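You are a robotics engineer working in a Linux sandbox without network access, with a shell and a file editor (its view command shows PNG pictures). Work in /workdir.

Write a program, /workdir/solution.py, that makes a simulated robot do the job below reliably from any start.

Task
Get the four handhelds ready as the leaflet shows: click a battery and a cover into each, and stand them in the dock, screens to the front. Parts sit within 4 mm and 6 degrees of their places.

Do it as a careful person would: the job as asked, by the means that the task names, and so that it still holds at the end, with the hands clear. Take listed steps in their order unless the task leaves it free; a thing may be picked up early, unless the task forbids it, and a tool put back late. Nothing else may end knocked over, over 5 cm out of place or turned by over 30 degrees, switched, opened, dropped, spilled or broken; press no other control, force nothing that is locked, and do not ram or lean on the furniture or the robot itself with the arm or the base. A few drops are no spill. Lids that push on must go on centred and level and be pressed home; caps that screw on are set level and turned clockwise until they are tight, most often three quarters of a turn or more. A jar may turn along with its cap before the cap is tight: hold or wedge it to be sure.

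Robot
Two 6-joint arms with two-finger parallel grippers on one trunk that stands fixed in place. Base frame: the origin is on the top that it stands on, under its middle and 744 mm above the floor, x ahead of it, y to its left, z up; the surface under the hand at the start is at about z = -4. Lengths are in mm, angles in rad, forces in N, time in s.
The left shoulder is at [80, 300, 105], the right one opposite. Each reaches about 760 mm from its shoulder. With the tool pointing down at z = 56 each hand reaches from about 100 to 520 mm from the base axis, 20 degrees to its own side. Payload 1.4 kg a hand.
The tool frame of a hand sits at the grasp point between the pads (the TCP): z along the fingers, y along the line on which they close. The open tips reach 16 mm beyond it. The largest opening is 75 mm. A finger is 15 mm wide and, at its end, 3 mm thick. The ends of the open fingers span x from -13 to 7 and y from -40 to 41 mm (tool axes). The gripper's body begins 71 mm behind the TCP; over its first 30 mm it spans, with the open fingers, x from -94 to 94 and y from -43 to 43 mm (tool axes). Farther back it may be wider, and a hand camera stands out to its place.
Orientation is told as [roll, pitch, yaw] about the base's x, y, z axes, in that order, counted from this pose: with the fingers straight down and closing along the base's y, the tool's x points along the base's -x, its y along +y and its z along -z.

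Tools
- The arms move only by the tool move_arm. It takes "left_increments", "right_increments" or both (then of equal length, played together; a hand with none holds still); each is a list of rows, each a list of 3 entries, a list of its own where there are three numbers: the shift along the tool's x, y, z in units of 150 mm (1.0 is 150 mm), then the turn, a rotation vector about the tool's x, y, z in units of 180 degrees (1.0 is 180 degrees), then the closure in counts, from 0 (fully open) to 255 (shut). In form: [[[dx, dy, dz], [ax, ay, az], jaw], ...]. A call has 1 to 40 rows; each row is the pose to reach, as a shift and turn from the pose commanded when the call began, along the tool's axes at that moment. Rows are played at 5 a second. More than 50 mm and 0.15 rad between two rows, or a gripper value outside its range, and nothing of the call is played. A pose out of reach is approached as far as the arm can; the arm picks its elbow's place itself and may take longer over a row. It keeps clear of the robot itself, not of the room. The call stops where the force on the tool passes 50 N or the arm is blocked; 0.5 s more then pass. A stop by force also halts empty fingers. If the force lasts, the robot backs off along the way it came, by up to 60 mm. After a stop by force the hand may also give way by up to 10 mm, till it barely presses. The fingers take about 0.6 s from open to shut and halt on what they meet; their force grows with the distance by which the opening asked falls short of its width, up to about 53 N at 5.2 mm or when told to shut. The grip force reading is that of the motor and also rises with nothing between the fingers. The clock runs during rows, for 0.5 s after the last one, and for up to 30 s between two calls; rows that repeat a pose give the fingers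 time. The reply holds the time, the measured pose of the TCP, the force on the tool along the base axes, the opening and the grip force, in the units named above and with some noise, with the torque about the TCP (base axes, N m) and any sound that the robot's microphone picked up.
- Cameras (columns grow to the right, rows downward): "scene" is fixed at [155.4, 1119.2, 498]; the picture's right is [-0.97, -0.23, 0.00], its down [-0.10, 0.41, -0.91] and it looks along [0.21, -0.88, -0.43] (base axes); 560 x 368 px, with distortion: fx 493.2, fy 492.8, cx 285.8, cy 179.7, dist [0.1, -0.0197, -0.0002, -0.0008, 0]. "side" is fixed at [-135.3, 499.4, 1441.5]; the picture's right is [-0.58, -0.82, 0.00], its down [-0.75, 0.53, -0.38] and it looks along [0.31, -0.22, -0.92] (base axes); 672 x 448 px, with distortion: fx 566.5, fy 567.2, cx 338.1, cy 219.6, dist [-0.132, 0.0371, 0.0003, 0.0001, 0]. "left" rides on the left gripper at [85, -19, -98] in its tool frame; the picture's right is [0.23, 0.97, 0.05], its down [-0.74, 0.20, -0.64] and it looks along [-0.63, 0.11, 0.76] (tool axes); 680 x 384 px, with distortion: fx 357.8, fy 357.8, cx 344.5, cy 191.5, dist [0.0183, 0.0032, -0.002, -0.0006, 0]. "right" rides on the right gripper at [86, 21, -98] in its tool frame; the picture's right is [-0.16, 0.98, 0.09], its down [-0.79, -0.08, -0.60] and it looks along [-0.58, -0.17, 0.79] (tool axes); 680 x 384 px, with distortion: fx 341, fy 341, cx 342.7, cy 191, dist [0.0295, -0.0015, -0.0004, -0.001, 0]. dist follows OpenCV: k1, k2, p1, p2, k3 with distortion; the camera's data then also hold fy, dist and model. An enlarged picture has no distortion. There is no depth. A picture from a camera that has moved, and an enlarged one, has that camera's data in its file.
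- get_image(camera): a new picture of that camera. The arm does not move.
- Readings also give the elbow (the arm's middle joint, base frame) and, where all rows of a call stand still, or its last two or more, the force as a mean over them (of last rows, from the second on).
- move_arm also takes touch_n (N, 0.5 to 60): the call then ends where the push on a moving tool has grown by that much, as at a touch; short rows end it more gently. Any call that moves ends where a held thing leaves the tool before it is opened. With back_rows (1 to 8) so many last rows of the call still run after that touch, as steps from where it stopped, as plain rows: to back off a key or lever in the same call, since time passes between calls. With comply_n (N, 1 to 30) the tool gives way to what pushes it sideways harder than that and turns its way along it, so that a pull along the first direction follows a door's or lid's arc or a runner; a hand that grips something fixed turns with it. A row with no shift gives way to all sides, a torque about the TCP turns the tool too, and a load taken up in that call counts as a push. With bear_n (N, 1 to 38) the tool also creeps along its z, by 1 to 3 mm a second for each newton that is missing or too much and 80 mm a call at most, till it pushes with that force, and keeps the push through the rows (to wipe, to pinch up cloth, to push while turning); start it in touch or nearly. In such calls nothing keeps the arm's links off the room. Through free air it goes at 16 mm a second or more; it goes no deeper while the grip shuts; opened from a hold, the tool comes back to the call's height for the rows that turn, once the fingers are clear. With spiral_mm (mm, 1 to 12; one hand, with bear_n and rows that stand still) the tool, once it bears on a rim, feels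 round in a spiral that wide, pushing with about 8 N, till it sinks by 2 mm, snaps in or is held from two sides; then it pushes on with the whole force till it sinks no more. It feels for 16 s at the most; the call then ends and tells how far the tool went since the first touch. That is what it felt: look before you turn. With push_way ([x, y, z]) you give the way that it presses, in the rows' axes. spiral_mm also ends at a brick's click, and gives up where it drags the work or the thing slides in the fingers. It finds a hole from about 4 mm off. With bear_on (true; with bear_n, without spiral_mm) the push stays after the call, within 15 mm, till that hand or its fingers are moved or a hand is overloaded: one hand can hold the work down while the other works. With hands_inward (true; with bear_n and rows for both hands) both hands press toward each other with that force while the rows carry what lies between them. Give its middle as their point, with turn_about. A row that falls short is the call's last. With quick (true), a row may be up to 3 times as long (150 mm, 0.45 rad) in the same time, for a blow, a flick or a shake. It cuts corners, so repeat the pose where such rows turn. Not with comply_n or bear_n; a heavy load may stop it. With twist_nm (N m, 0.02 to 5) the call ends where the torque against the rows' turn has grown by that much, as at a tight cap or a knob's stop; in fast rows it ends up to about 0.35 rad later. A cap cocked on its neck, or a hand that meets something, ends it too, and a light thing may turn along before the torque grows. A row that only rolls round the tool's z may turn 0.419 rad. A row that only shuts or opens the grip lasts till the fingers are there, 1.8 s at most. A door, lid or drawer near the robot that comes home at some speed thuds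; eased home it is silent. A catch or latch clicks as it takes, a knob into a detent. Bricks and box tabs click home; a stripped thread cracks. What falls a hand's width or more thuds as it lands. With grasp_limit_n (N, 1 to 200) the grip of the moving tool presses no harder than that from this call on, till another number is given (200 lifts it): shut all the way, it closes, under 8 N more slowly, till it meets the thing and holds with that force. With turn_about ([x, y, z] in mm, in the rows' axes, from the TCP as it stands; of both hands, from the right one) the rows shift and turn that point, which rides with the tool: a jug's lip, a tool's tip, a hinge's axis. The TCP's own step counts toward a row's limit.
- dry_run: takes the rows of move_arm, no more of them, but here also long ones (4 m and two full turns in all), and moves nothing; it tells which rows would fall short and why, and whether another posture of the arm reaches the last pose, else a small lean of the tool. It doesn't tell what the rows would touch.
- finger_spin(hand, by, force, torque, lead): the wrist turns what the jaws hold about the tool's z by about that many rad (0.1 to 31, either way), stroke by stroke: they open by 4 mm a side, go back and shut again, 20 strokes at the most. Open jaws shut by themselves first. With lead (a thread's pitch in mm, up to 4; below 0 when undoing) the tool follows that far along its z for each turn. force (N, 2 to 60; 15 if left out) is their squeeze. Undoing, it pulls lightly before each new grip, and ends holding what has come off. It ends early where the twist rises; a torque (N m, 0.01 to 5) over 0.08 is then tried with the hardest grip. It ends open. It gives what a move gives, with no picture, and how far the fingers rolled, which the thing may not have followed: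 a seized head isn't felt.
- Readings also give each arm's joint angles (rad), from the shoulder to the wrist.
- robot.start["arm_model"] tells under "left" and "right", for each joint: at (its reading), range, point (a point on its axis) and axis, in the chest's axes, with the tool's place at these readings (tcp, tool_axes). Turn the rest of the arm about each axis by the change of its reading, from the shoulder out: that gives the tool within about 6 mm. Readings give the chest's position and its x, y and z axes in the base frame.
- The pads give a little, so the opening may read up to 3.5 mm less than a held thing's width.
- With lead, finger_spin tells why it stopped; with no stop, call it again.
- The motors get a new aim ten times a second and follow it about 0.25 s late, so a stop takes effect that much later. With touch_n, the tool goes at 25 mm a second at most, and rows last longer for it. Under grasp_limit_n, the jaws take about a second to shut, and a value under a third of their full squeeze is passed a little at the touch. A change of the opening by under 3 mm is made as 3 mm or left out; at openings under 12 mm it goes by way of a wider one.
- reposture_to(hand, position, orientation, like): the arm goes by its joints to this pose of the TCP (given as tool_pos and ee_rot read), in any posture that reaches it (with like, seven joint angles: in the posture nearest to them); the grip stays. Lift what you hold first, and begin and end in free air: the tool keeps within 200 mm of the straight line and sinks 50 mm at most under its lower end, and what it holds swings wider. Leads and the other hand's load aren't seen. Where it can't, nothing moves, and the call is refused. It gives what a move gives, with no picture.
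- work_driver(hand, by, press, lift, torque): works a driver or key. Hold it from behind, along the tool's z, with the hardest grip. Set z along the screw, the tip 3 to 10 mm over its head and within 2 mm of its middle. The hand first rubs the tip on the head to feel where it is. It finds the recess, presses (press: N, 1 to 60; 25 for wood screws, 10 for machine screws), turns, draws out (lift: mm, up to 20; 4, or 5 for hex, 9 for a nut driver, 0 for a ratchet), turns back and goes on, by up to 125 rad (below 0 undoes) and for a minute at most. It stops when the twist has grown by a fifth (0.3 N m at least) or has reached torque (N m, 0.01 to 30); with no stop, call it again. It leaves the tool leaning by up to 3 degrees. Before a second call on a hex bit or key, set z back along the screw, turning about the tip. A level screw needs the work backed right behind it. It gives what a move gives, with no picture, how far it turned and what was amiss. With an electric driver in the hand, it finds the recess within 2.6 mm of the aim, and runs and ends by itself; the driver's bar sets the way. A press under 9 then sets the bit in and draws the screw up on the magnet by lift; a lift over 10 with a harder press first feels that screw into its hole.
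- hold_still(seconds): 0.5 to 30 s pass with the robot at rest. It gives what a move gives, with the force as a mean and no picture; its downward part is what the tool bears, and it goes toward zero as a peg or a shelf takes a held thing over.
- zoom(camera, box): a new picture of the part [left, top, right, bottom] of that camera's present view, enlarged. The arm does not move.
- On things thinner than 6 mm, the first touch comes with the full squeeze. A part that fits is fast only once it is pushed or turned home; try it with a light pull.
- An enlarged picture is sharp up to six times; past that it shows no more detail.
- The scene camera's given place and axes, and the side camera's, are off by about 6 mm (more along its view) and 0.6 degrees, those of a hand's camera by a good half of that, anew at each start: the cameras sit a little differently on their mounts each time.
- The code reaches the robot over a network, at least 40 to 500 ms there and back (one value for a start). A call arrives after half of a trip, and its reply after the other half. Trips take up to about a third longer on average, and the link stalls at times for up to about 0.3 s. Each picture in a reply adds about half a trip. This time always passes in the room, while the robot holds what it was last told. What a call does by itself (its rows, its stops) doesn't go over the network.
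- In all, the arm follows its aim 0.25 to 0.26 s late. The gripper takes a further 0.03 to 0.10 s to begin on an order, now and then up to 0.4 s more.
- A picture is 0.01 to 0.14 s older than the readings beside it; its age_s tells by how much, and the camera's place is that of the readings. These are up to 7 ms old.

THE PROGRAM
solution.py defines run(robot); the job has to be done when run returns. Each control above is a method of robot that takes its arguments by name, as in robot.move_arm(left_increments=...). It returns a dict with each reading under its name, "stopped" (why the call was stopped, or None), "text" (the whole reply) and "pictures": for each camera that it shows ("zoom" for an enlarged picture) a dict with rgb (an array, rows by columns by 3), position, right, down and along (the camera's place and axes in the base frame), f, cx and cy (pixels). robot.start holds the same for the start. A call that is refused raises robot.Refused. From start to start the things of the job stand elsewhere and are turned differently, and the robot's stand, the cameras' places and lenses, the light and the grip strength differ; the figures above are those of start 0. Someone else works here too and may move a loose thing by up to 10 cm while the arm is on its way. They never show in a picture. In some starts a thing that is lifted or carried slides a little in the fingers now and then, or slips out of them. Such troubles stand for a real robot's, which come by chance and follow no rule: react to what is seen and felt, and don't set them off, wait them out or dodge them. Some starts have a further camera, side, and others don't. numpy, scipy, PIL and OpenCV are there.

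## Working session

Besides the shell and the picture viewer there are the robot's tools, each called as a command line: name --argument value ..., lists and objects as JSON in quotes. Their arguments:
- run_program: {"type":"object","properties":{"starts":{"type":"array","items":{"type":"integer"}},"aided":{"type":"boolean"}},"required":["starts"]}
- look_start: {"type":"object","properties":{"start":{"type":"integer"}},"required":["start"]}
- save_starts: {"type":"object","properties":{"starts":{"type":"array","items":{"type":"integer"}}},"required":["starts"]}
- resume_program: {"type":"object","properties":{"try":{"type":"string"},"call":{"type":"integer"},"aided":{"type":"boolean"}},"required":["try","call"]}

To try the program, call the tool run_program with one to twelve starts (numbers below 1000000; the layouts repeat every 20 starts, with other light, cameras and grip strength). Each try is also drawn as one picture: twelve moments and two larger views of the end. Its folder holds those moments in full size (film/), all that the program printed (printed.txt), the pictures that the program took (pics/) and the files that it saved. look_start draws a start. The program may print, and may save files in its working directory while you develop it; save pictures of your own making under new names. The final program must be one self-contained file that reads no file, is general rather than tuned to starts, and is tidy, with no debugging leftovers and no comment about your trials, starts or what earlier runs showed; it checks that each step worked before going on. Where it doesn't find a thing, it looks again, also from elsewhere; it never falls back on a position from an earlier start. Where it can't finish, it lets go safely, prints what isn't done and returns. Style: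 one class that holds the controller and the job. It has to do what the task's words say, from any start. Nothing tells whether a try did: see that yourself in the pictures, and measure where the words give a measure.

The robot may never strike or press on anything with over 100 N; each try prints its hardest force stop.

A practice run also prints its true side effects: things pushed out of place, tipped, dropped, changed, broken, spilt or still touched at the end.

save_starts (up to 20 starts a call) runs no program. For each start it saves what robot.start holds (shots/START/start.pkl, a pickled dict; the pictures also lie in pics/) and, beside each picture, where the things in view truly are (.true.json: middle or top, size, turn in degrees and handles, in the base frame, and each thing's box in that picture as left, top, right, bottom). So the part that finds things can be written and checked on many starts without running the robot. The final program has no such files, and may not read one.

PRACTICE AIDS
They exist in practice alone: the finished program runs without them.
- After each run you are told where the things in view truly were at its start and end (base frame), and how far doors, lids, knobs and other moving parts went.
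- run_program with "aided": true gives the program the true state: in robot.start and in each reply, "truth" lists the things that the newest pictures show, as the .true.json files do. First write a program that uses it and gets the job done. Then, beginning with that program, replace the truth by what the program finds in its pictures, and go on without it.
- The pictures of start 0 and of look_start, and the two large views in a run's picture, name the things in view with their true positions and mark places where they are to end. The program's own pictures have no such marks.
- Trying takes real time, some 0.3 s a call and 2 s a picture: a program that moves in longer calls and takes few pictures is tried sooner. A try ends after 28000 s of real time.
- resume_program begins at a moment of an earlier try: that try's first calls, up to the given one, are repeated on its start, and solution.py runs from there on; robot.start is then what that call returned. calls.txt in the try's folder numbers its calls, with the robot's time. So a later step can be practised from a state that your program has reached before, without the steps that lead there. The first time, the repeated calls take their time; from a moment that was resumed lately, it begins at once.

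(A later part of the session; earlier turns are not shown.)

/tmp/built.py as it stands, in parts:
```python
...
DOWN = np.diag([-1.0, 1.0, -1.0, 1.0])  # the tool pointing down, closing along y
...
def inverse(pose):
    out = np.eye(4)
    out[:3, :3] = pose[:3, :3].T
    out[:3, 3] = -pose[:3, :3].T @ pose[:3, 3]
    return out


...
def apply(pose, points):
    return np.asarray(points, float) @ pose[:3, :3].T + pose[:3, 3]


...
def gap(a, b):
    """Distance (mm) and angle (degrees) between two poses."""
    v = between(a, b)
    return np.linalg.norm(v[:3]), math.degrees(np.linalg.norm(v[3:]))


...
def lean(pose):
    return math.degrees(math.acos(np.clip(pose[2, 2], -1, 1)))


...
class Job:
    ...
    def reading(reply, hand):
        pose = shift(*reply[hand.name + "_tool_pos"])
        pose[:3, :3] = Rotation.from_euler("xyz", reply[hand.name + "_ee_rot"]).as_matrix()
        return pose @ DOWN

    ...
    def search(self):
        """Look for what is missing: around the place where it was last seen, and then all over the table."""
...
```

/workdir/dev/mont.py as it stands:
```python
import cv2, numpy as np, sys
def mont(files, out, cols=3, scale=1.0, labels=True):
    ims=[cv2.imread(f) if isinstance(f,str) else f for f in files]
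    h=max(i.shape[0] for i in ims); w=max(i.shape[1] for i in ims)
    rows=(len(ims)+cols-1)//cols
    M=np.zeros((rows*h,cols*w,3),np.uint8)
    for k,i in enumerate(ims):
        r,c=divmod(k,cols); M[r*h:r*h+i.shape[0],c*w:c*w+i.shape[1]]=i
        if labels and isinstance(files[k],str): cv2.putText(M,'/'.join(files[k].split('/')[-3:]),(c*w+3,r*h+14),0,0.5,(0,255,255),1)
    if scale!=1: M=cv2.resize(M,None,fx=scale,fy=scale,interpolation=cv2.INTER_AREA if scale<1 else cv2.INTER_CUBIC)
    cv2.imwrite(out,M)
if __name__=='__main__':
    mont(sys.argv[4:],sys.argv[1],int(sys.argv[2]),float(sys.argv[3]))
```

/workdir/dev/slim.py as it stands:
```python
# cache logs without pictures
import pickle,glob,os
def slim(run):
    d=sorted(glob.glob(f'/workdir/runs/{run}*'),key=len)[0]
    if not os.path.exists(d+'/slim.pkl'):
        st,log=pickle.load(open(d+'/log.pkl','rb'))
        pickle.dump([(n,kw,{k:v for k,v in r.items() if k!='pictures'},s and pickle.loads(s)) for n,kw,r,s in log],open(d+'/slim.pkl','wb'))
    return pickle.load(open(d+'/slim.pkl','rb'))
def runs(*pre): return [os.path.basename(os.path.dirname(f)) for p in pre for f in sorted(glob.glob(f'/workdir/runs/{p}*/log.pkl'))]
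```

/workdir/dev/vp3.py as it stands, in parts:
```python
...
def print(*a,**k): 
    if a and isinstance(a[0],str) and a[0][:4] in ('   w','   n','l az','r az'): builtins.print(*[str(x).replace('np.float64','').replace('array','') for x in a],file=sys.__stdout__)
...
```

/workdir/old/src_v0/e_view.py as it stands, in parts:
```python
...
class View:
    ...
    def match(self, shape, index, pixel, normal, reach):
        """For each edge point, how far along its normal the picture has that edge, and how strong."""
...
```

run_program --starts '[80,81,82,83,84,85,86,87,88,89,90,91]' --aided true

```text
start 80: the program ran to its end; ended at 751 s after 548 calls; force stops 0; side effects: none; picture: runs/029_start80/film.png
truly, at the start (base frame, mm): charging dock middle [443.0, 43.0, 26.0], turned -95.0 degrees; handheld middle [278.0, 182.0, 11.0], turned 84.0 degrees; handheld middle [276.0, 92.0, 11.0], turned 85.0 degrees; handheld middle [268.0, -6.0, 11.0], turned -100.0 degrees; handheld middle [263.0, -76.0, 11.0], turned 82.0 degrees; battery middle [258.0, 391.0, 7.0], turned 77.0 degrees; battery cover middle [220.0, -215.0, 5.0], turned -12.0 degrees; battery middle [256.0, 322.0, 7.0], turned 117.0 degrees; battery cover middle [209.0, -297.0, 5.0], turned 93.0 degrees; battery middle [340.0, 391.0, 7.0], turned -99.0 degrees; battery cover middle [322.0, -212.0, 5.0], turned 169.0 degrees; battery middle [365.0, 321.0, 7.0], turned -134.0 degrees; battery cover middle [302.0, -300.0, 5.0], turned 8.0 degrees; battery tray middle [309.0, 359.0, 1.0], turned -94.0 degrees; cover tray middle [258.0, -249.0, 1.0], turned -97.0 degrees; folded orange t-shirt middle [521.0, -509.0, 56.0], turned -95.0 degrees
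truly, at the end (base frame, mm): charging dock middle [443.0, 43.0, 26.0], turned -95.0 degrees; handheld middle [451.0, 1.0, 94.0], turned 85.0 degrees; handheld middle [444.0, -82.0, 94.0], turned 85.0 degrees; handheld middle [458.0, 83.0, 94.0], turned 85.0 degrees; handheld middle [465.0, 166.0, 94.0], turned 85.0 degrees; battery middle [462.0, 0.0, 92.0], turned 85.0 degrees; battery cover middle [481.0, 164.0, 91.0], turned -95.0 degrees; battery middle [455.0, -83.0, 92.0], turned 85.0 degrees; battery cover middle [467.0, -1.0, 91.0], turned 85.0 degrees; battery middle [469.0, 82.0, 92.0], turned 85.0 degrees; battery cover middle [474.0, 81.0, 91.0], turned -95.0 degrees; battery middle [476.0, 165.0, 92.0], turned 85.0 degrees; battery cover middle [460.0, -83.0, 91.0], turned -95.0 degrees; battery tray middle [309.0, 359.0, 1.0], turned -94.0 degrees; cover tray middle [258.0, -249.0, 1.0], turned -97.0 degrees; teal t-shirt middle [239.0, -502.0, 36.0], its own corners (two of the hem, then the upper outer ends) [[230.0, -467.0, 2.0], [214.0, -489.0, 2.0], [250.0, -577.0, 1.0], [181.0, -397.0, 1.0]], the middle of its top edge [273.0, -451.0, 3.0], 19% lying open
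Setback: a cover is no longer at its place.
All four handhelds stand in the dock.

start 81: the program ran to its end; ended at 617 s after 509 calls; force stops 0; side effects: none; picture: runs/029_start81/film.png
truly, at the start (base frame, mm): charging dock middle [481.0, 155.0, 23.0], turned -96.0 degrees; handheld middle [284.0, 241.0, 9.0], turned 92.0 degrees; handheld middle [278.0, 175.0, 9.0], turned 93.0 degrees; handheld middle [281.0, 94.0, 9.0], turned 93.0 degrees; handheld middle [285.0, 12.0, 9.0], turned -73.0 degrees; battery middle [222.0, 457.0, 5.0], turned 24.0 degrees; battery cover middle [254.0, -124.0, 3.0], turned 72.0 degrees; battery middle [254.0, 386.0, 5.0], turned 70.0 degrees; battery cover middle [266.0, -205.0, 3.0], turned -179.0 degrees; battery middle [306.0, 473.0, 5.0], turned -79.0 degrees; battery cover middle [347.0, -134.0, 3.0], turned 0.0 degrees; battery middle [322.0, 416.0, 5.0], turned 115.0 degrees; battery cover middle [347.0, -207.0, 3.0], turned 91.0 degrees; teal t-shirt middle [305.0, -428.0, 34.0], its own corners (two of the hem, then the upper outer ends) [[292.0, -394.0, 0.0], [278.0, -418.0, 0.0], [324.0, -501.0, -1.0], [235.0, -331.0, -1.0]], the middle of its top edge [332.0, -374.0, 2.0], 19% lying open; returns basket middle [299.0, -423.0, 18.0], turned -89.0 degrees; cover tray middle [292.0, -168.0, -1.0], turned -90.0 degrees
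truly, at the end (base frame, mm): charging dock middle [481.0, 155.0, 23.0], turned -96.0 degrees; handheld middle [480.0, 37.0, 87.0], turned 84.0 degrees; handheld middle [488.0, 114.0, 87.0], turned 84.0 degrees; handheld middle [496.0, 193.0, 87.0], turned 84.0 degrees; handheld middle [503.0, 271.0, 87.0], turned 84.0 degrees; battery middle [498.0, 113.0, 85.0], turned 84.0 degrees; battery cover middle [495.0, 35.0, 84.0], turned 84.0 degrees; battery middle [506.0, 192.0, 85.0], turned 84.0 degrees; battery cover middle [518.0, 269.0, 84.0], turned -96.0 degrees; battery middle [513.0, 270.0, 85.0], turned 84.0 degrees; battery cover middle [503.0, 113.0, 84.0], turned 84.0 degrees; battery middle [490.0, 36.0, 85.0], turned 84.0 degrees; battery cover middle [511.0, 192.0, 84.0], turned 84.0 degrees; teal t-shirt middle [305.0, -428.0, 34.0], its own corners (two of the hem, then the upper outer ends) [[292.0, -394.0, 0.0], [278.0, -418.0, 0.0], [324.0, -501.0, -1.0], [235.0, -331.0, -1.0]], the middle of its top edge [332.0, -374.0, 2.0], 19% lying open; battery tray middle [272.0, 432.0, 0.0], turned -73.0 degrees; returns basket middle [299.0, -423.0, 18.0], turned -89.0 degrees
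All four handhelds stand in the dock.

start 82: the program ran to its end; ended at 697 s after 558 calls; force stops 1, the hardest at 50 N; side effects: none; picture: runs/029_start82/film.png
truly, at the start (base frame, mm): charging dock middle [500.0, 92.0, 24.0], turned -71.0 degrees; handheld middle [280.0, 185.0, 8.0], turned -90.0 degrees; handheld middle [285.0, 86.0, 8.0], turned 98.0 degrees; handheld middle [296.0, 0.0, 8.0], turned 104.0 degrees; handheld middle [302.0, -76.0, 8.0], turned -77.0 degrees; battery middle [234.0, 383.0, 5.0], turned 10.0 degrees; battery cover middle [321.0, -192.0, 3.0], turned -175.0 degrees; battery middle [238.0, 320.0, 5.0], turned 93.0 degrees; battery cover middle [309.0, -273.0, 3.0], turned -97.0 degrees; battery middle [307.0, 418.0, 5.0], turned -22.0 degrees; battery cover middle [405.0, -191.0, 3.0], turned -66.0 degrees; battery middle [332.0, 355.0, 5.0], turned 110.0 degrees; battery cover middle [407.0, -281.0, 3.0], turned 98.0 degrees; cover tray middle [354.0, -234.0, -1.0], turned -88.0 degrees; battery tray middle [267.0, 374.0, -1.0], turned -73.0 degrees; teal t-shirt middle [376.0, -490.0, 34.0], its own corners (two of the hem, then the upper outer ends) [[360.0, -457.0, 0.0], [349.0, -482.0, 0.0], [401.0, -561.0, -1.0], [299.0, -398.0, -1.0]], the middle of its top edge [399.0, -434.0, 1.0], 19% lying open
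truly, at the end (base frame, mm): charging dock middle [500.0, 92.0, 24.0], turned -71.0 degrees; handheld middle [524.0, 57.0, 90.0], turned 109.0 degrees; handheld middle [550.0, -19.0, 90.0], turned 109.0 degrees; handheld middle [498.0, 134.0, 90.0], turned 109.0 degrees; handheld middle [472.0, 210.0, 90.0], turned 109.0 degrees; battery middle [534.0, 60.0, 88.0], turned 109.0 degrees; battery cover middle [513.0, 139.0, 86.0], turned 109.0 degrees; battery middle [508.0, 138.0, 88.0], turned 109.0 degrees; battery cover middle [539.0, 62.0, 86.0], turned -71.0 degrees; battery middle [482.0, 214.0, 88.0], turned 109.0 degrees; battery cover middle [565.0, -14.0, 86.0], turned -71.0 degrees; battery middle [560.0, -15.0, 88.0], turned 109.0 degrees; battery cover middle [487.0, 215.0, 86.0], turned -71.0 degrees; battery tray middle [265.0, 373.0, -1.0], turned -72.0 degrees; cover tray middle [354.0, -234.0, -1.0], turned -88.0 degrees; teal t-shirt middle [376.0, -490.0, 34.0], its own corners (two of the hem, then the upper outer ends) [[360.0, -457.0, 0.0], [349.0, -482.0, 0.0], [401.0, -561.0, -1.0], [299.0, -398.0, -1.0]], the middle of its top edge [399.0, -434.0, 1.0], 19% lying open
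Setback: a cover is no longer at its place.
All four handhelds stand in the dock.

start 83: the program ran to its end; ended at 649 s after 538 calls; force stops 0; side effects: none; picture: runs/029_start83/film.png
truly, at the start (base frame, mm): charging dock middle [457.0, 53.0, 22.0], turned -89.0 degrees; handheld middle [273.0, 197.0, 6.0], turned -99.0 degrees; handheld middle [271.0, 121.0, 6.0], turned 80.0 degrees; handheld middle [273.0, 28.0, 6.0], turned 85.0 degrees; handheld middle [266.0, -49.0, 6.0], turned 91.0 degrees; battery middle [233.0, 393.0, 2.0], turned 104.0 degrees; battery cover middle [251.0, -210.0, 1.0], turned 74.0 degrees; battery middle [234.0, 321.0, 2.0], turned 96.0 degrees; battery cover middle [257.0, -299.0, 1.0], turned 53.0 degrees; battery middle [339.0, 380.0, 2.0], turned 61.0 degrees; battery cover middle [340.0, -215.0, 1.0], turned 90.0 degrees; battery middle [321.0, 310.0, 2.0], turned 96.0 degrees; battery cover middle [365.0, -294.0, 1.0], turned -150.0 degrees; cover tray middle [299.0, -254.0, -4.0], turned -85.0 degrees; battery tray middle [282.0, 353.0, -4.0], turned -95.0 degrees; leaflet middle [529.0, 472.0, 127.0], turned -85.0 degrees
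truly, at the end (base frame, mm): charging dock middle [457.0, 53.0, 22.0], turned -89.0 degrees; handheld middle [472.0, -71.0, 90.0], turned 91.0 degrees; handheld middle [470.0, 12.0, 90.0], turned 91.0 degrees; handheld middle [468.0, 95.0, 90.0], turned 91.0 degrees; handheld middle [465.0, 177.0, 90.0], turned 91.0 degrees; battery middle [480.0, 12.0, 87.0], turned 91.0 degrees; battery cover middle [488.0, -71.0, 86.0], turned -89.0 degrees; battery middle [482.0, -71.0, 87.0], turned 91.0 degrees; battery cover middle [481.0, 178.0, 86.0], turned 91.0 degrees; battery middle [475.0, 177.0, 88.0], turned 92.0 degrees; battery cover middle [483.0, 95.0, 86.0], turned 92.0 degrees; battery middle [478.0, 95.0, 87.0], turned 91.0 degrees; battery cover middle [485.0, 12.0, 86.0], turned 91.0 degrees; battery tray middle [282.0, 353.0, -4.0], turned -95.0 degrees; cover tray middle [299.0, -254.0, -4.0], turned -85.0 degrees; teal t-shirt middle [326.0, -515.0, 31.0], its own corners (two of the hem, then the upper outer ends) [[311.0, -482.0, -3.0], [299.0, -506.0, -3.0], [349.0, -586.0, -4.0], [252.0, -421.0, -4.0]], the middle of its top edge [351.0, -459.0, -2.0], 19% lying open
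All four handhelds stand in the dock.

start 84: the program ran to its end; ended at 763 s after 526 calls; force stops 0; side effects: none; picture: runs/029_start84/film.png
truly, at the start (base frame, mm): charging dock middle [470.0, -53.0, 23.0], turned -98.0 degrees; handheld middle [291.0, 94.0, 8.0], turned 89.0 degrees; handheld middle [282.0, 25.0, 8.0], turned 85.0 degrees; handheld middle [274.0, -53.0, 8.0], turned 84.0 degrees; handheld middle [265.0, -130.0, 8.0], turned 84.0 degrees; battery middle [284.0, 330.0, 4.0], turned 82.0 degrees; battery cover middle [241.0, -269.0, 3.0], turned 91.0 degrees; battery middle [252.0, 266.0, 4.0], turned -38.0 degrees; battery cover middle [218.0, -338.0, 3.0], turned 68.0 degrees; battery middle [365.0, 310.0, 4.0], turned 36.0 degrees; battery cover middle [326.0, -284.0, 3.0], turned 106.0 degrees; battery middle [336.0, 241.0, 4.0], turned -46.0 degrees; battery cover middle [313.0, -359.0, 3.0], turned -83.0 degrees; battery tray middle [312.0, 287.0, -2.0], turned -106.0 degrees; cover tray middle [277.0, -308.0, -2.0], turned -101.0 degrees; leaflet middle [626.0, 421.0, 125.0], turned -88.0 degrees
truly, at the end (base frame, mm): charging dock middle [470.0, -53.0, 23.0], turned -98.0 degrees; handheld middle [476.0, -95.0, 92.0], turned 82.0 degrees; handheld middle [465.0, -178.0, 92.0], turned 82.0 degrees; handheld middle [498.0, 69.0, 92.0], turned 82.0 degrees; handheld middle [487.0, -13.0, 92.0], turned 82.0 degrees; battery middle [486.0, -97.0, 89.0], turned 82.0 degrees; battery cover middle [503.0, -15.0, 88.0], turned 82.0 degrees; battery middle [508.0, 68.0, 89.0], turned 82.0 degrees; battery cover middle [492.0, -97.0, 88.0], turned -98.0 degrees; battery middle [475.0, -179.0,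 89.0], turned 82.0 degrees; battery cover middle [480.0, -180.0, 88.0], turned 82.0 degrees; battery middle [497.0, -15.0, 89.0], turned 82.0 degrees; battery cover middle [514.0, 67.0, 88.0], turned -98.0 degrees; cover tray middle [275.0, -307.0, -2.0], turned -101.0 degrees; battery tray middle [312.0, 287.0, -2.0], turned -106.0 degrees; teal t-shirt middle [247.0, -576.0, 33.0], its own corners (two of the hem, then the upper outer ends) [[239.0, -540.0, -1.0], [222.0, -562.0, -1.0], [257.0, -650.0, -2.0], [191.0, -470.0, -2.0]], the middle of its top edge [281.0, -525.0, 1.0], 19% lying open
All four handhelds stand in the dock.

start 85: the program ran to its end; ended at 629 s after 532 calls; force stops 0; side effects: none; picture: runs/029_start85/film.png
truly, at the start (base frame, mm): charging dock middle [493.0, 42.0, 23.0], turned -88.0 degrees; handheld middle [290.0, 193.0, 9.0], turned 93.0 degrees; handheld middle [300.0, 115.0, 9.0], turned 89.0 degrees; handheld middle [299.0, 28.0, 9.0], turned 93.0 degrees; handheld middle [308.0, -51.0, 9.0], turned 82.0 degrees; battery middle [256.0, 411.0, 5.0], turned 135.0 degrees; battery cover middle [288.0, -198.0, 3.0], turned 86.0 degrees; battery middle [266.0, 334.0, 5.0], turned 96.0 degrees; battery cover middle [299.0, -285.0, 3.0], turned 14.0 degrees; battery middle [351.0, 418.0, 5.0], turned -145.0 degrees; battery cover middle [371.0, -175.0, 3.0], turned -2.0 degrees; battery middle [342.0, 345.0, 5.0], turned 116.0 degrees; battery cover middle [366.0, -266.0, 3.0], turned 109.0 degrees; cover tray middle [334.0, -232.0, -1.0], turned -86.0 degrees; battery tray middle [302.0, 375.0, -1.0], turned -83.0 degrees; teal t-shirt middle [343.0, -513.0, 35.0], its own corners (two of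 the hem, then the upper outer ends) [[329.0, -479.0, 0.0], [316.0, -503.0, 0.0], [363.0, -585.0, 0.0], [272.0, -416.0, 0.0]], the middle of its top edge [369.0, -458.0, 2.0], 19% lying open
truly, at the end (base frame, mm): charging dock middle [493.0, 42.0, 23.0], turned -88.0 degrees; handheld middle [510.0, -77.0, 89.0], turned 92.0 degrees; handheld middle [505.0, 3.0, 89.0], turned 92.0 degrees; handheld middle [503.0, 82.0, 89.0], turned 92.0 degrees; handheld middle [500.0, 162.0, 89.0], turned 92.0 degrees; battery middle [520.0, -77.0, 87.0], turned 92.0 degrees; battery cover middle [515.0, 163.0, 86.0], turned 92.0 degrees; battery middle [516.0, 3.0, 87.0], turned 92.0 degrees; battery cover middle [525.0, -77.0, 86.0], turned -88.0 degrees; battery middle [510.0, 163.0, 87.0], turned 92.0 degrees; battery cover middle [520.0, 3.0, 86.0], turned 92.0 degrees; battery middle [513.0, 82.0, 87.0], turned 92.0 degrees; battery cover middle [518.0, 82.0, 86.0], turned 92.0 degrees; battery tray middle [302.0, 375.0, -1.0], turned -83.0 degrees; cover tray middle [334.0, -232.0, -1.0], turned -86.0 degrees; teal t-shirt middle [343.0, -513.0, 35.0], its own corners (two of the hem, then the upper outer ends) [[329.0, -479.0, 0.0], [316.0, -503.0, 0.0], [363.0, -585.0, 0.0], [272.0, -416.0, 0.0]], the middle of its top edge [369.0, -458.0, 2.0], 19% lying open
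Setback: a cover is no longer at its place.
All four handhelds stand in the dock.

start 86: the program ran to its end; ended at 633 s after 529 calls; force stops 0; side effects: none; picture: runs/029_start86/film.png
truly, at the start (base frame, mm): charging dock middle [410.0, 54.0, 29.0], turned -77.0 degrees; handheld middle [213.0, 201.0, 13.0], turned 90.0 degrees; handheld middle [213.0, 116.0, 13.0], turned 90.0 degrees; handheld middle [213.0, 31.0, 13.0], turned 90.0 degrees; handheld middle [213.0, -54.0, 13.0], turned -87.0 degrees; battery middle [199.0, 418.0, 9.0], turned 98.0 degrees; battery cover middle [214.0, -184.0, 8.0], turned -75.0 degrees; battery middle [193.0, 351.0, 9.0], turned -169.0 degrees; battery cover middle [218.0, -258.0, 8.0], turned 101.0 degrees; battery middle [285.0, 417.0, 9.0], turned 3.0 degrees; battery cover middle [315.0, -175.0, 8.0], turned 91.0 degrees; battery middle [288.0, 336.0, 9.0], turned 107.0 degrees; battery cover middle [322.0, -248.0, 8.0], turned -93.0 degrees; cover tray middle [267.0, -219.0, 3.0], turned -87.0 degrees; folded orange t-shirt middle [544.0, -464.0, 58.0], turned -90.0 degrees; folded orange t-shirt middle [545.0, -469.0, 37.0], turned -88.0 degrees
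truly, at the end (base frame, mm): charging dock middle [410.0, 54.0, 29.0], turned -77.0 degrees; handheld middle [431.0, 16.0, 98.0], turned 103.0 degrees; handheld middle [450.0, -67.0, 98.0], turned 103.0 degrees; handheld middle [412.0, 97.0, 98.0], turned 103.0 degrees; handheld middle [393.0, 179.0, 98.0], turned 103.0 degrees; battery middle [460.0, -64.0, 96.0], turned 103.0 degrees; battery cover middle [447.0, 20.0, 95.0], turned -77.0 degrees; battery middle [422.0, 100.0, 96.0], turned 103.0 degrees; battery cover middle [466.0, -63.0, 95.0], turned -77.0 degrees; battery middle [404.0, 182.0, 96.0], turned 103.0 degrees; battery cover middle [409.0, 183.0, 95.0], turned -77.0 degrees; battery middle [442.0, 18.0, 96.0], turned 103.0 degrees; battery cover middle [427.0, 101.0, 95.0], turned -77.0 degrees; battery tray middle [245.0, 375.0, 3.0], turned -94.0 degrees; teal t-shirt middle [263.0, -486.0, 38.0], its own corners (two of the hem, then the upper outer ends) [[250.0, -452.0, 4.0], [237.0, -476.0, 4.0], [281.0, -559.0, 3.0], [195.0, -388.0, 3.0]], the middle of its top edge [291.0, -432.0, 5.0], 19% lying open; returns basket middle [258.0, -481.0, 20.0], turned -90.0 degrees
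Setback: a battery is no longer at its place.
Setback: a handheld with cover slipped out of the fingers.
All four handhelds stand in the dock.

start 87: the program ran to its end; ended at 628 s after 510 calls; force stops 0; side effects: none; picture: runs/029_start87/film.png
truly, at the start (base frame, mm): charging dock middle [453.0, -46.0, 19.0], turned -93.0 degrees; handheld middle [259.0, 91.0, 5.0], turned 84.0 degrees; handheld middle [249.0, 4.0, 5.0], turned 85.0 degrees; handheld middle [237.0, -70.0, 5.0], turned 78.0 degrees; handheld middle [236.0, -154.0, 5.0], turned 90.0 degrees; battery middle [241.0, 314.0, 1.0], turned 90.0 degrees; battery cover middle [236.0, -320.0, 0.0], turned 94.0 degrees; battery middle [225.0, 228.0, 1.0], turned 88.0 degrees; battery cover middle [234.0, -396.0, 0.0], turned 35.0 degrees; battery middle [327.0, 303.0, 1.0], turned 31.0 degrees; battery cover middle [323.0, -314.0, 0.0], turned 86.0 degrees; battery middle [304.0, 222.0, 1.0], turned -1.0 degrees; battery cover middle [320.0, -404.0, 0.0], turned -97.0 degrees; battery tray middle [272.0, 266.0, -4.0], turned -91.0 degrees; cover tray middle [278.0, -352.0, -4.0], turned -90.0 degrees; leaflet middle [578.0, 381.0, 127.0], turned -91.0 degrees
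truly, at the end (base frame, mm): charging dock middle [453.0, -46.0, 19.0], turned -93.0 degrees; handheld middle [462.0, -86.0, 84.0], turned 87.0 degrees; handheld middle [457.0, -164.0, 84.0], turned 87.0 degrees; handheld middle [471.0, 71.0, 84.0], turned 87.0 degrees; handheld middle [466.0, -7.0, 84.0], turned 87.0 degrees; battery middle [472.0, -86.0, 82.0], turned 87.0 degrees; battery cover middle [477.0, -86.0, 81.0], turned -93.0 degrees; battery middle [467.0, -164.0, 82.0], turned 87.0 degrees; battery cover middle [472.0, -165.0, 81.0], turned 87.0 degrees; battery middle [481.0, 71.0, 82.0], turned 87.0 degrees; battery cover middle [486.0, 70.0, 81.0], turned 87.0 degrees; battery middle [476.0, -7.0, 82.0], turned 87.0 degrees; battery cover middle [481.0, -7.0, 81.0], turned -93.0 degrees; cover tray middle [278.0, -353.0, -4.0], turned -90.0 degrees; battery tray middle [272.0, 266.0, -4.0], turned -91.0 degrees; green plug middle [148.0, 537.0, -4.0], turned -65.0 degrees
Setback: a battery is no longer at its place.
All four handhelds stand in the dock.

start 88: the program ran to its end; ended at 754 s after 553 calls; force stops 0; side effects: none; picture: runs/029_start88/film.png
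truly, at the start (base frame, mm): charging dock middle [469.0, 51.0, 22.0], turned -104.0 degrees; handheld middle [341.0, 238.0, 7.0], turned 73.0 degrees; handheld middle [323.0, 145.0, 7.0], turned 77.0 degrees; handheld middle [294.0, 70.0, 7.0], turned -92.0 degrees; handheld middle [275.0, -6.0, 7.0], turned -90.0 degrees; battery middle [335.0, 413.0, 4.0], turned 49.0 degrees; battery cover middle [274.0, -161.0, 3.0], turned -138.0 degrees; battery middle [310.0, 349.0, 4.0], turned 7.0 degrees; battery cover middle [254.0, -259.0, 3.0], turned -80.0 degrees; battery middle [406.0, 398.0, 4.0], turned -172.0 degrees; battery cover middle [350.0, -179.0, 3.0], turned -23.0 degrees; battery middle [384.0, 325.0, 4.0], turned -83.0 degrees; battery cover middle [349.0, -277.0, 3.0], turned 79.0 degrees; battery tray middle [364.0, 375.0, -2.0], turned -110.0 degrees; cover tray middle [308.0, -216.0, -1.0], turned -103.0 degrees; handheld tray middle [304.0, 109.0, -2.0], turned -104.0 degrees
truly, at the end (base frame, mm): charging dock middle [469.0, 51.0, 22.0], turned -104.0 degrees; handheld middle [451.0, -68.0, 87.0], turned 76.0 degrees; handheld middle [470.0, 10.0, 87.0], turned 76.0 degrees; handheld middle [489.0, 86.0, 87.0], turned 76.0 degrees; handheld middle [508.0, 163.0, 87.0], turned 76.0 degrees; battery middle [480.0, 7.0, 85.0], turned 76.0 degrees; battery cover middle [466.0, -71.0, 84.0], turned 76.0 degrees; battery middle [518.0, 161.0, 85.0], turned 76.0 degrees; battery cover middle [485.0, 6.0, 84.0], turned 76.0 degrees; battery middle [499.0, 84.0, 85.0], turned 76.0 degrees; battery cover middle [523.0, 160.0, 84.0], turned 76.0 degrees; battery middle [461.0, -70.0, 85.0], turned 75.0 degrees; battery cover middle [504.0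, 82.0, 84.0], turned -104.0 degrees; teal t-shirt middle [273.0, -484.0, 33.0], its own corners (two of the hem, then the upper outer ends) [[265.0, -448.0, -1.0], [249.0, -470.0, -1.0], [283.0, -558.0, -2.0], [217.0, -378.0, -2.0]], the middle of its top edge [307.0, -433.0, 0.0], 19% lying open; returns basket middle [269.0, -477.0, 15.0], turned -96.0 degrees; battery tray middle [364.0, 375.0, -2.0], turned -110.0 degrees
All four handhelds stand in the dock.

start 89: the program ran to its end; ended at 853 s after 556 calls; force stops 0; side effects: none; picture: runs/029_start89/film.png
truly, at the start (base frame, mm): charging dock middle [466.0, 44.0, 28.0], turned -88.0 degrees; handheld middle [273.0, 206.0, 12.0], turned 88.0 degrees; handheld middle [291.0, 89.0, 12.0], turned -80.0 degrees; handheld middle [297.0, 11.0, 12.0], turned 91.0 degrees; handheld middle [304.0, -78.0, 12.0], turned 97.0 degrees; battery middle [230.0, 412.0, 8.0], turned 59.0 degrees; battery cover middle [277.0, -225.0, 6.0], turned 80.0 degrees; battery middle [223.0, 341.0, 8.0], turned 91.0 degrees; battery cover middle [269.0, -311.0, 6.0], turned 102.0 degrees; battery middle [314.0, 410.0, 8.0], turned -169.0 degrees; battery cover middle [374.0, -203.0, 6.0], turned 108.0 degrees; battery middle [307.0, 343.0, 8.0], turned 88.0 degrees; battery cover middle [365.0, -302.0, 6.0], turned 89.0 degrees; cover tray middle [324.0, -258.0, 2.0], turned -89.0 degrees; battery tray middle [268.0, 372.0, 2.0], turned -86.0 degrees; teal t-shirt middle [361.0, -518.0, 37.0], its own corners (two of the hem, then the upper outer ends) [[346.0, -485.0, 2.0], [334.0, -509.0, 2.0], [385.0, -589.0, 2.0], [286.0, -425.0, 2.0]], the middle of its top edge [385.0, -462.0, 4.0],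 19% lying open
truly, at the end (base frame, mm): charging dock middle [466.0, 44.0, 28.0], turned -88.0 degrees; handheld middle [480.0, 3.0, 97.0], turned 92.0 degrees; handheld middle [483.0, -82.0, 97.0], turned 92.0 degrees; handheld middle [477.0, 87.0, 97.0], turned 92.0 degrees; handheld middle [473.0, 171.0, 97.0], turned 92.0 degrees; battery middle [490.0, 3.0, 95.0], turned 92.0 degrees; battery cover middle [493.0, 88.0, 93.0], turned 92.0 degrees; battery middle [488.0, 88.0, 94.0], turned 92.0 degrees; battery cover middle [496.0, 4.0, 93.0], turned -88.0 degrees; battery middle [494.0, -81.0, 95.0], turned 92.0 degrees; battery cover middle [499.0, -81.0, 93.0], turned -88.0 degrees; battery middle [485.0, 172.0, 94.0], turned 92.0 degrees; battery cover middle [489.0, 172.0, 93.0], turned 92.0 degrees; battery tray middle [268.0, 372.0, 2.0], turned -87.0 degrees; cover tray middle [324.0, -258.0, 2.0], turned -89.0 degrees; teal t-shirt middle [361.0, -518.0, 37.0], its own corners (two of the hem, then the upper outer ends) [[346.0, -485.0, 2.0], [334.0, -509.0, 2.0], [385.0, -589.0, 2.0], [286.0, -425.0, 2.0]], the middle of its top edge [385.0, -462.0, 4.0], 19% lying open
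Setback: a handheld with cover slipped out of the fingers.
All four handhelds stand in the dock.

start 90: the program ran to its end; ended at 730 s after 525 calls; force stops 0; side effects: none; picture: runs/029_start90/film.png
truly, at the start (base frame, mm): charging dock middle [471.0, 98.0, 27.0], turned -85.0 degrees; handheld middle [280.0, 226.0, 12.0], turned 95.0 degrees; handheld middle [270.0, 152.0, 12.0], turned 94.0 degrees; handheld middle [286.0, 66.0, 12.0], turned -93.0 degrees; handheld middle [269.0, -37.0, 12.0], turned 90.0 degrees; battery middle [273.0, 466.0, 8.0], turned 130.0 degrees; battery cover middle [243.0, -168.0, 7.0], turned -72.0 degrees; battery middle [253.0, 385.0, 8.0], turned 12.0 degrees; battery cover middle [258.0, -239.0, 7.0], turned -165.0 degrees; battery middle [356.0, 460.0, 8.0], turned -134.0 degrees; battery cover middle [334.0, -169.0, 7.0], turned 126.0 degrees; battery middle [351.0, 379.0, 8.0], turned -47.0 degrees; battery cover middle [352.0, -250.0, 7.0], turned -116.0 degrees; cover tray middle [300.0, -206.0, 3.0], turned -86.0 degrees; battery tray middle [306.0, 426.0, 3.0], turned -93.0 degrees; teal t-shirt middle [285.0, -453.0, 38.0], its own corners (two of the hem, then the upper outer ends) [[274.0, -418.0, 3.0], [260.0, -441.0, 3.0], [301.0, -526.0, 3.0], [221.0, -351.0, 3.0]], the middle of its top edge [315.0, -399.0, 5.0], 19% lying open
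truly, at the end (base frame, mm): charging dock middle [471.0, 98.0, 27.0], turned -85.0 degrees; handheld middle [486.0, 60.0, 91.0], turned 95.0 degrees; handheld middle [494.0, -18.0, 91.0], turned 95.0 degrees; handheld middle [479.0, 139.0, 91.0], turned 95.0 degrees; handheld middle [472.0, 216.0, 91.0], turned 95.0 degrees; battery middle [482.0, 217.0, 89.0], turned 95.0 degrees; battery cover middle [501.0, 62.0, 88.0], turned -85.0 degrees; battery middle [504.0, -17.0, 89.0], turned 95.0 degrees; battery cover middle [508.0, -17.0, 88.0], turned 95.0 degrees; battery middle [496.0, 61.0, 89.0], turned 95.0 degrees; battery cover middle [486.0, 218.0, 88.0], turned 95.0 degrees; battery middle [489.0, 140.0, 89.0], turned 95.0 degrees; battery cover middle [494.0, 140.0, 88.0], turned 95.0 degrees; teal t-shirt middle [285.0, -453.0, 38.0], its own corners (two of the hem, then the upper outer ends) [[274.0, -418.0, 3.0], [260.0, -441.0, 3.0], [301.0, -526.0, 3.0], [221.0, -351.0, 3.0]], the middle of its top edge [315.0, -399.0, 5.0], 19% lying open; returns basket middle [280.0, -447.0, 19.0], turned -92.0 degrees; battery tray middle [306.0, 426.0, 3.0], turned -93.0 degrees
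All four handhelds stand in the dock.

start 91: the program ran to its end; ended at 653 s after 539 calls; force stops 0; side effects: none; picture: runs/029_start91/film.png
truly, at the start (base frame, mm): charging dock middle [489.0, 5.0, 27.0], turned -90.0 degrees; handheld middle [318.0, 126.0, 11.0], turned -99.0 degrees; handheld middle [327.0, 35.0, 11.0], turned 91.0 degrees; handheld middle [324.0, -33.0, 11.0], turned 92.0 degrees; handheld middle [324.0, -102.0, 11.0], turned 95.0 degrees; battery middle [296.0, 342.0, 8.0], turned 119.0 degrees; battery cover middle [270.0, -239.0, 6.0], turned -25.0 degrees; battery middle [311.0, 269.0, 8.0], turned -169.0 degrees; battery cover middle [253.0, -331.0, 6.0], turned 99.0 degrees; battery middle [379.0, 351.0, 8.0], turned -118.0 degrees; battery cover middle [374.0, -243.0, 6.0], turned 177.0 degrees; battery middle [376.0, 281.0, 8.0], turned 72.0 degrees; battery cover middle [347.0, -338.0, 6.0], turned -138.0 degrees; battery tray middle [342.0, 307.0, 2.0], turned -85.0 degrees; cover tray middle [308.0, -285.0, 2.0], turned -97.0 degrees; leaflet middle [603.0, 434.0, 127.0], turned -88.0 degrees
truly, at the end (base frame, mm): charging dock middle [489.0, 5.0, 27.0], turned -90.0 degrees; handheld middle [501.0, -120.0, 96.0], turned 90.0 degrees; handheld middle [501.0, -36.0, 96.0], turned 90.0 degrees; handheld middle [501.0, 47.0, 96.0], turned 90.0 degrees; handheld middle [501.0, 130.0, 96.0], turned 90.0 degrees; battery middle [511.0, 46.0, 93.0], turned 90.0 degrees; battery cover middle [517.0, 130.0, 92.0], turned -90.0 degrees; battery middle [512.0, -120.0, 93.0], turned 91.0 degrees; battery cover middle [517.0, -120.0, 92.0], turned 90.0 degrees; battery middle [512.0, 130.0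, 93.0], turned 90.0 degrees; battery cover middle [517.0, -36.0, 92.0], turned 90.0 degrees; battery middle [512.0, -36.0, 93.0], turned 90.0 degrees; battery cover middle [517.0, 46.0, 92.0], turned -90.0 degrees; cover tray middle [307.0, -285.0, 2.0], turned -97.0 degrees; battery tray middle [342.0, 307.0, 2.0], turned -85.0 degrees; teal t-shirt middle [300.0, -559.0, 37.0], its own corners (two of the hem, then the upper outer ends) [[289.0, -525.0, 2.0], [274.0, -547.0, 2.0], [315.0, -633.0, 2.0], [236.0, -457.0, 2.0]], the middle of its top edge [330.0, -506.0, 4.0], 19% lying open
Setback: a handheld with cover slipped out of the fingers.
All four handhelds stand in the dock.
```

```bash
cd /workdir; export OMP_NUM_THREADS=1 OPENBLAS_NUM_THREADS=1; grep -B9 -A3 "passed its limit" runs/029_start82/trace.txt | cut -c1-130; for s in 86 89 91; do echo == $s; grep -B3 -A5 "left the tool" runs/029_start$s/trace.txt | cut -c1-130; done; grep -c "heard: snap" runs/029_*/trace.txt | cut -d: -f2 | xargs; cd dev; python rel.py 029 | cut -c1-130
```

```text
#172 t215 INSERT batt[307, 420, 52] emptH[302, -73, 10]  0
   #180 l F [ 1.7 -3.4  8.6] z 38.1 op 34.4
#184 t227 PRESS batt[303, -74, 28] emptH[303, -73, 10] 
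   #194 r F [ 0.   3.1 12. ] z 46.7 op 14.3
   #195 r F [-1.4  4.4 18.8] z 45.0 op 14.3
   #196 r F [-4.2  2.8 24.3] z 43.5 op 14.3
   #197 r F [-2.3  4.5 27.3] z 41.1 op 14.3
   #198 r F [-2.3  5.  30.1] z 39.6 op 14.3
   #199 r F [-3.1  3.3 31.9] z 39.2 op 14.3
   #200 r F [-0.7  2.5 15.8] z 41.8 op 14.3 heard: snap stopped in row 2 (right hand): the force on the tool passed its limit at 5
#203 t252 PICK R cove[409, -279, 5] g(-90,0,y5)
#211 t262 INSERT cove[409, -278, 50] battH[304, -75, 10]  1
#224 t273 PRESS cove[304, -75, 27] battH[304, -75, 10] 
== 86
#442 t520 STAND coveH[293, -127, 181] 1
#460 t543 PICK L coveH[214, 201, 19] g(-90,0,y5)
#472 t560 HAND_OVER coveH[215, 200, 65] [212, 81, 159, 167] g(90,-35,y36)
   #474 l F [-2.2  0.8 -1.3] z 85.9 op 0.0 stopped in row 6 (left hand): the held thing left the tool; the commanded pose is now t
Setback: a handheld with cover slipped out of the fingers.
#474 t562 SEARCH
   #477 discover coveH[212, 154, 19] lean 0 score 0.89
#477 t565 PICK L coveH[212, 154, 19] g(-90,0,y5)
#485 t575 HAND_OVER coveH[213, 153, 65] [279, 122, 229, 173] g(90,-35,y36)
== 89
#410 t611 HAND_OVER coveH[298, 89, 57] [346, -58, 145, 179] g(90,-35,y36)
#427 t643 STAND coveH[342, -57, 138] 3
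#445 t668 PICK L coveH[279, 209, 13] g(-90,0,y5)
   #457 l F [-1.2 -1.  -1.7] z 70.7 op 2.3 stopped in row 4 (left hand): the held thing left the tool; the commanded pose is now t
Setback: a handheld with cover slipped out of the fingers.
#457 t688 SEARCH
   #460 discover coveH[282, 210, 14] lean 0 score 0.99
#460 t694 PICK R coveH[303, 16, 14] g(-90,0,y5)
#470 t715 HAND_OVER coveH[304, 17, 57] [326, -155, 183, -2] g(90,-35,y36)
== 91
#326 t378 PRESS cove[307, 124, 33] battH[307, 124, 17] 
   #334 l F [ 1.1 -2.2 11.5] z 54.1 op 14.2 heard: snap
#337 t395 PICK R coveH[312, -106, 17] g(-90,0,y5)
   #347 r F [-0.4 -1.  -2. ] z 73.9 op 21.8 stopped in row 5 (right hand): the held thing left the tool; the commanded pose is now
Setback: a handheld with cover slipped out of the fingers.
#347 t410 SEARCH
   #350 discover coveH[315, -104, 17] lean 0 score 0.98
#350 t413 PICK L coveH[307, 124, 17] g(90,0,y-5)
#360 t426 HAND_OVER coveH[309, 123, 62] [299, -29, 174, 176] g(90,-35,y48)
8 8 8 8 8 8 8 8 8 8 8 8
battery 48 before: side up tilt yaw | after: side up ang | host moved, Fz
   0 [0.1 3.3 0.  0.  0.  3.6 0.1 0.2 0.8]
   10 [0.1 3.9 0.1 0.  0.1 4.2 0.2 0.2 3.6]
   50 [0.3 5.2 0.2 0.1 0.4 5.7 0.3 0.5 6.1]
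   90 [0.6 5.7 0.4 0.3 0.5 8.2 0.6 2.3 9.9]
   100 [ 1.1  6.4  0.5  0.4  0.8  8.5  4.4  3.5 12.3]
   up 0 4 n 7 med [0.3 3.8 0.2 0.1 0.3 4.1 0.3 2.4 6.5] max host 3.5 bad 0
   up 4 5 n 14 med [0.3 4.7 0.2 0.2 0.4 5.1 0.3 0.4 5.8] max host 2.3 bad 0
   up 5 6 n 25 med [0.4 5.3 0.3 0.1 0.3 6.8 0.3 0.4 6.8] max host 2.6 bad 0
   up 6 7 n 2 med [0.4 6.3 0.2 0.2 0.6 6.8 0.5 0.7 2.8] max host 0.9 bad 0
     029_start81 139 [0.3 4.7 0.3 0.4 0.4 5.2 0.4 2.3 7.1]
     029_start85 109 [0.2 4.  0.1 0.2 0.3 4.3 0.2 2.6 5.3]
     029_start88 178 [ 0.2  5.3  0.4  0.3  0.1  5.6  0.3  2.6 10.4]
     029_start89 138 [0.3 3.5 0.2 0.  0.5 3.8 0.4 3.5 6.5]
     029_start89 166 [0.3 4.  0.1 0.  0.1 4.1 0.6 3.4 7.3]
     029_start90 171 [0.5 3.8 0.2 0.2 0.3 4.2 0.3 2.4 6.7]
cover 48 before: side up tilt yaw | after: side up ang | host moved, Fz
   0 [ 0.   1.1  0.   0.   0.  -0.5  0.2  0.1 -2.5]
   10 [ 0.2  1.4  0.1  0.   0.2  0.4  0.2  0.1 -1.1]
   50 [0.5 3.3 0.2 0.1 0.3 0.8 0.4 0.4 0.4]
   90 [0.9 4.4 0.3 0.2 0.6 1.1 0.7 0.9 1.6]
   100 [1.4 5.2 0.5 0.3 1.3 3.4 2.  5.  4.6]
   up 0 4 n 38 med [0.4 3.  0.2 0.1 0.3 0.8 0.4 0.4 0.4] max host 1.1 bad 0
   up 4 5 n 8 med [0.6 4.4 0.2 0.1 0.3 0.8 0.4 0.4 0.8] max host 5.0 bad 0
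   up 5 6 n 2 med [0.3 5.1 0.2 0.1 0.8 0.3 0.5 0.3 0.3] max host 0.5 bad 0
     029_start83 214 [1.3 4.9 0.  0.  0.2 0.5 0.2 5.  1.2]
```

```bash
cd /workdir; python - <<'E'
import re,glob
for f in sorted(glob.glob('runs/029_*/trace.txt')+glob.glob('runs/025_*/trace.txt')):
    out=[];prev=0;mode=''
    for l in open(f):
        m=re.match(r'#\d+ t\d+ (\w+)',l)
        if m: mode=m[1]; prev=0
        m=re.search(r'F \[\s*(\S+)\s+(\S+)\s+(\S+?)\s*\]',l)
        if m:
            n=sum(float(x)**2 for x in m.groups())**.5
            if 'snap' in l: out.append(('%d/%d'%(prev,n))+('' if mode=='PRESS' else mode[0]))
            prev=n
    print(f[5:16],*out)
E
```

```text
025_start56 0/4 0/6 0/10 0/10 18/23 21/25 16/23 16/22
025_start59 19/21 17/19 19/20 31/27 0/13 0/12 11/12 13/19
025_start60 0/15 0/11 0/12 15/15 0/15 0/12 0/8 0/7
025_start61 0/8 0/7 0/7 0/6 0/9 0/8 0/10 0/14
025_start62 0/8 16/18 9/13 13/12 20/24 18/22 16/18 15/22
025_start63 0/4 0/5 0/5 0/5 17/22 19/22 12/20 12/19
025_start64 0/6 0/5 0/3 0/6 0/12 12/18 14/19 0/13
025_start65 16/19 18/21 14/16 18/15 10/16 9/19 0/12 0/12
025_start66 0/10 12/15 0/16 0/12 0/9 0/13 10/19 0/18
025_start67 0/12 0/12 0/6 0/8 0/12 0/6 13/22 10/14
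025_start68 18/18 34/31 0/11 0/9 0/11 0/9 0/6 0/15
025_start69 9/12 0/9 0/8 0/6 0/10 9/14 0/11 0/6
029_start80 13/15 16/22 18/21 18/18 17/23 16/22 15/21 17/23
029_start81 10/8 0/10 0/12 0/8 0/9 0/10 0/14 0/13
029_start82 38/33 19/21 24/23 32/16 17/18 17/24 18/23 14/23
029_start83 0/4 34/31 17/17 18/16 0/9 0/13 9/14 13/23
029_start84 0/13 17/18 0/7 15/12 0/3 0/10 0/7 0/11
029_start85 18/19 0/11 10/9 0/12 17/20 18/22 19/24 20/26
029_start86 29/25 18/20 13/18 16/20 0/16 14/21 10/18 0/19
029_start87 20/22 15/14 0/12 16/16 19/24 12/18 17/22 17/23
029_start88 9/12 10/15 9/13 16/15 13/21 22/23 14/18 18/23
029_start89 0/13 0/4 0/4 0/4 0/10 0/10 10/11I 0/13
029_start90 0/4 0/9 0/4 0/14 14/22 19/23 12/21 22/27
029_start91 0/6 11/16 11/9 13/16 0/10 0/13 0/4 0/11
```

```bash
cd /workdir/dev; export OMP_NUM_THREADS=1 OPENBLAS_NUM_THREADS=1; cat slim.py; cat > prs.py <<'E'
from lib import *
from slim import *
for run in runs(*sys.argv[1:]):
    log=slim(run); out=[]
    for i,l in enumerate(log):
        if l[0]=='move_arm' and 'heard: snap' in l[2]['text']:
            h='left' if 'left_increments' in l[1] else 'right'
            a=max(j for j in range(i) if log[j][0]=='get_image'); S=log[a][3]; T=S['tools'][h]
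            ps=[t for t in S['things'] if t[0]=='battery' and gap(t[1],T)[0]<70]
            if not ps: continue
            P=min(ps,key=lambda t:gap(t[1],T)[0])[1]; rel=inverse(P)@T
            ms=[x[2] for x in log[a:i+1] if x[0]=='move_arm']; F=np.array([m[h+'_force'] for m in ms])
            H=SimpleNamespace(name=h); R=[Job.reading(m,H) for m in ms]; k=next((k for k in range(len(F)) if F[k,2]>5),len(F)-1); k=max(k-1,0)
            tip=lambda M: apply(M,(4,0,16.5)); d=P[:3,:3].T@(tip(R[-2])-tip(R[k]))
            pk=F[:,2].max(); j=F[:,2].argmax()
            out.append('%s%s t%2d %2.0f (%4.1f %4.1f|%2.0f %2.0f)'%(h[0],'L' if abs(rel[1,1])>.7 else 'S',round(lean(T@DOWN)%180 if lean(T@DOWN)<90 else 180-lean(T@DOWN)),pk,*d[:2],*(P[:3,:3].T@F[j])[:2]))
    print(run[-2:],' ; '.join(out))
E
python prs.py 025 029
```

```text
# cache logs without pictures
import pickle,glob,os
def slim(run):
    d=sorted(glob.glob(f'/workdir/runs/{run}*'),key=len)[0]
    if not os.path.exists(d+'/slim.pkl'):
        st,log=pickle.load(open(d+'/log.pkl','rb'))
        pickle.dump([(n,kw,{k:v for k,v in r.items() if k!='pictures'},s and pickle.loads(s)) for n,kw,r,s in log],open(d+'/slim.pkl','wb'))
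    return pickle.load(open(d+'/slim.pkl','rb'))
def runs(*pre): return [os.path.basename(os.path.dirname(f)) for p in pre for f in sorted(glob.glob(f'/workdir/runs/{p}*/log.pkl'))]
56 lS t 1  4 ( 0.0  0.0|-0 -0) ; lL t 1  6 (-0.2 -0.2|-1 -1) ; lL t 1 10 (-0.3 -0.2| 3  0) ; rS t 1 11 (-0.1 -0.7|-0 -1)
59 lL t 0 21 ( 0.8 -0.5|-4  0) ; lS t 0 19 (-0.9  1.2| 0 -3) ; lL t 0 20 ( 0.6 -0.2|-3 -0) ; rS t 2 31 (-1.8  3.9|-1 -6)
60 lL t 1 15 (-0.2 -0.2|-3 -2) ; lL t 0 11 ( 0.4  0.3|-2  0) ; rS t 0 13 ( 0.4  0.4| 1  1) ; rS t 0 16 ( 0.5  0.4|-0 -2)
61 lS t 1  8 ( 0.2 -0.1|-1  1) ; lL t 0  8 ( 0.0  0.0| 0  1) ; lL t 0  6 (-0.0 -1.0|-3  2) ; lS t 0  6 ( 0.1  0.2|-0  0)
62 lL t 0  8 (-0.3 -0.1| 1 -0) ; rL t 0 18 (-1.6 -0.4| 2 -2) ; lS t 0 13 ( 0.1  0.5|-0 -2) ; rL t 0 13 ( 0.5  0.3|-4  1)
63 lS t 0  5 ( 0.0  0.0|-1 -1) ; lL t 0  6 ( 0.0  0.0| 0 -0) ; lL t 0  5 ( 0.0  0.0| 1 -0) ; rS t 0  6 ( 0.0  0.0|-0 -1)
64 rS t 1  7 ( 0.0  0.0| 0 -1) ; lS t 1  6 ( 0.0  0.0| 0 -1) ; lS t 0  5 ( 0.0  0.0|-2 -1) ; rS t 1  7 ( 0.0  0.0|-0  1)
65 lS t 1 19 (-0.4  1.1|-0 -4) ; lL t 0 21 ( 0.6 -0.6|-4 -0) ; lL t 0 16 ( 0.7  0.2|-3  0) ; rS t 0 18 ( 0.3  0.6| 0 -5)
66 rS t 0 10 (-0.5 -0.0|-0  2) ; lS t 0 15 (-0.7 -0.0|-0 -2) ; lS t 0 16 (-0.7  0.5|-2 -2) ; lS t 0 13 (-0.4 -0.1| 1  1)
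67 lS t 0 12 ( 0.0  0.0| 1 -3) ; lS t 0 12 ( 0.0  0.0|-3 -3) ; rS t 0  6 ( 0.0  0.0|-1  1) ; rS t 0  9 (-0.2 -1.2|-1  1)
68 lS t 0 18 ( 0.3 -1.0| 1  4) ; lL t 0 34 ( 2.6  2.7|-6  2) ; lS t 0 11 ( 0.5  0.2| 2  3) ; lL t 0 10 (-0.1 -0.3| 1 -1)
69 lS t 0 12 (-0.5  0.8|-2 -3) ; lS t 0 10 ( 0.4 -0.7| 0  1) ; lL t 1  8 ( 0.2  0.4|-2  1) ; rL t 1  6 ( 0.0 -0.0|-1  1)
80 lS t 1 15 (-0.7  0.4| 1 -2) ; lL t 0 22 ( 0.5  0.1|-3 -0) ; rS t 0 21 ( 0.1  0.2| 1  2) ; rS t 0 18 ( 0.7  0.8| 1 -2)
81 lS t 0 10 (-0.1 -0.2|-1 -1) ; lL t 0 10 (-0.5 -0.2|-1 -1) ; lL t 0 12 (-0.2  0.1|-2  2) ; lS t 1  8 ( 0.0  0.0|-1 -0)
82 lL t 0 38 (-1.3 -2.7| 9  1) ; rL t 0 21 (-0.7  0.1| 3 -0) ; lS t 0 25 (-0.1  1.6| 2 -2) ; rL t 0 32 ( 2.3 -2.5|-4 -2)
83 lS t 0  4 ( 0.0  0.0| 0 -0) ; lL t 0 34 ( 1.7  2.4|-6  1) ; lL t 5 18 (-0.3  0.5| 1  1) ; rS t 0 18 ( 0.2 -0.6| 1 -4)
84 lS t 0 13 (-0.0 -0.0|-1 -2) ; lS t 0 18 (-0.5 -0.1|-1 -4) ; rS t 0  7 ( 0.2  0.1| 1 -2) ; rS t 0 15 ( 0.9  0.6| 2 -2)
85 lS t 0 19 (-0.1  0.1|-1 -3) ; lL t 0 11 ( 0.0  0.0|-2 -0) ; lL t 0 10 ( 0.5 -0.1|-3 -2) ; rS t 0 11 ( 1.0 -0.9| 3 -4)
86 rS t 0 29 ( 1.6 -1.9| 1  5) ; lS t 0 20 (-0.5  0.5| 0 -3) ; lS t 0 18 (-0.8  0.5| 0 -2) ; lS t 0 21 (-0.7 -1.1| 1 -1)
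87 rS t 0 22 ( 0.5  0.6|-1 -4) ; lS t 0 15 (-0.7  1.0|-1 -3) ; lS t 0 12 (-0.5  0.2| 0 -3) ; rS t 0 16 ( 0.3 -0.1| 1 -1)
88 lS t 0 13 ( 0.6  0.0| 1  2) ; lL t 0 15 ( 0.4 -0.3|-3  0) ; lS t 0 14 ( 0.3 -0.4|-1  1) ; lL t 0 16 ( 0.6 -0.1|-3 -0)
89 lL t 0 13 ( 0.0  0.0|-3 -2) ; lS t 0  4 ( 0.0  0.0| 0  0) ; lS t 0  5 ( 0.0  0.0|-2 -1) ; rL t 0  5 ( 0.0  0.0|-0 -0)
90 lS t 0  4 ( 0.0  0.0| 1  2) ; rS t 0  9 (-0.0 -0.3| 0 -2) ; lS t 0  4 ( 0.0  0.0|-1 -0) ; lL t 0 15 (-0.3 -0.1|-2 -1)
91 lL t 0  6 (-0.0 -0.4| 1  1) ; rS t 1 16 ( 0.3  0.3| 2 -4) ; lS t 0 10 (-0.2  0.3|-3 -4) ; rL t 0 17 (-1.3  0.4|-1  1)
```

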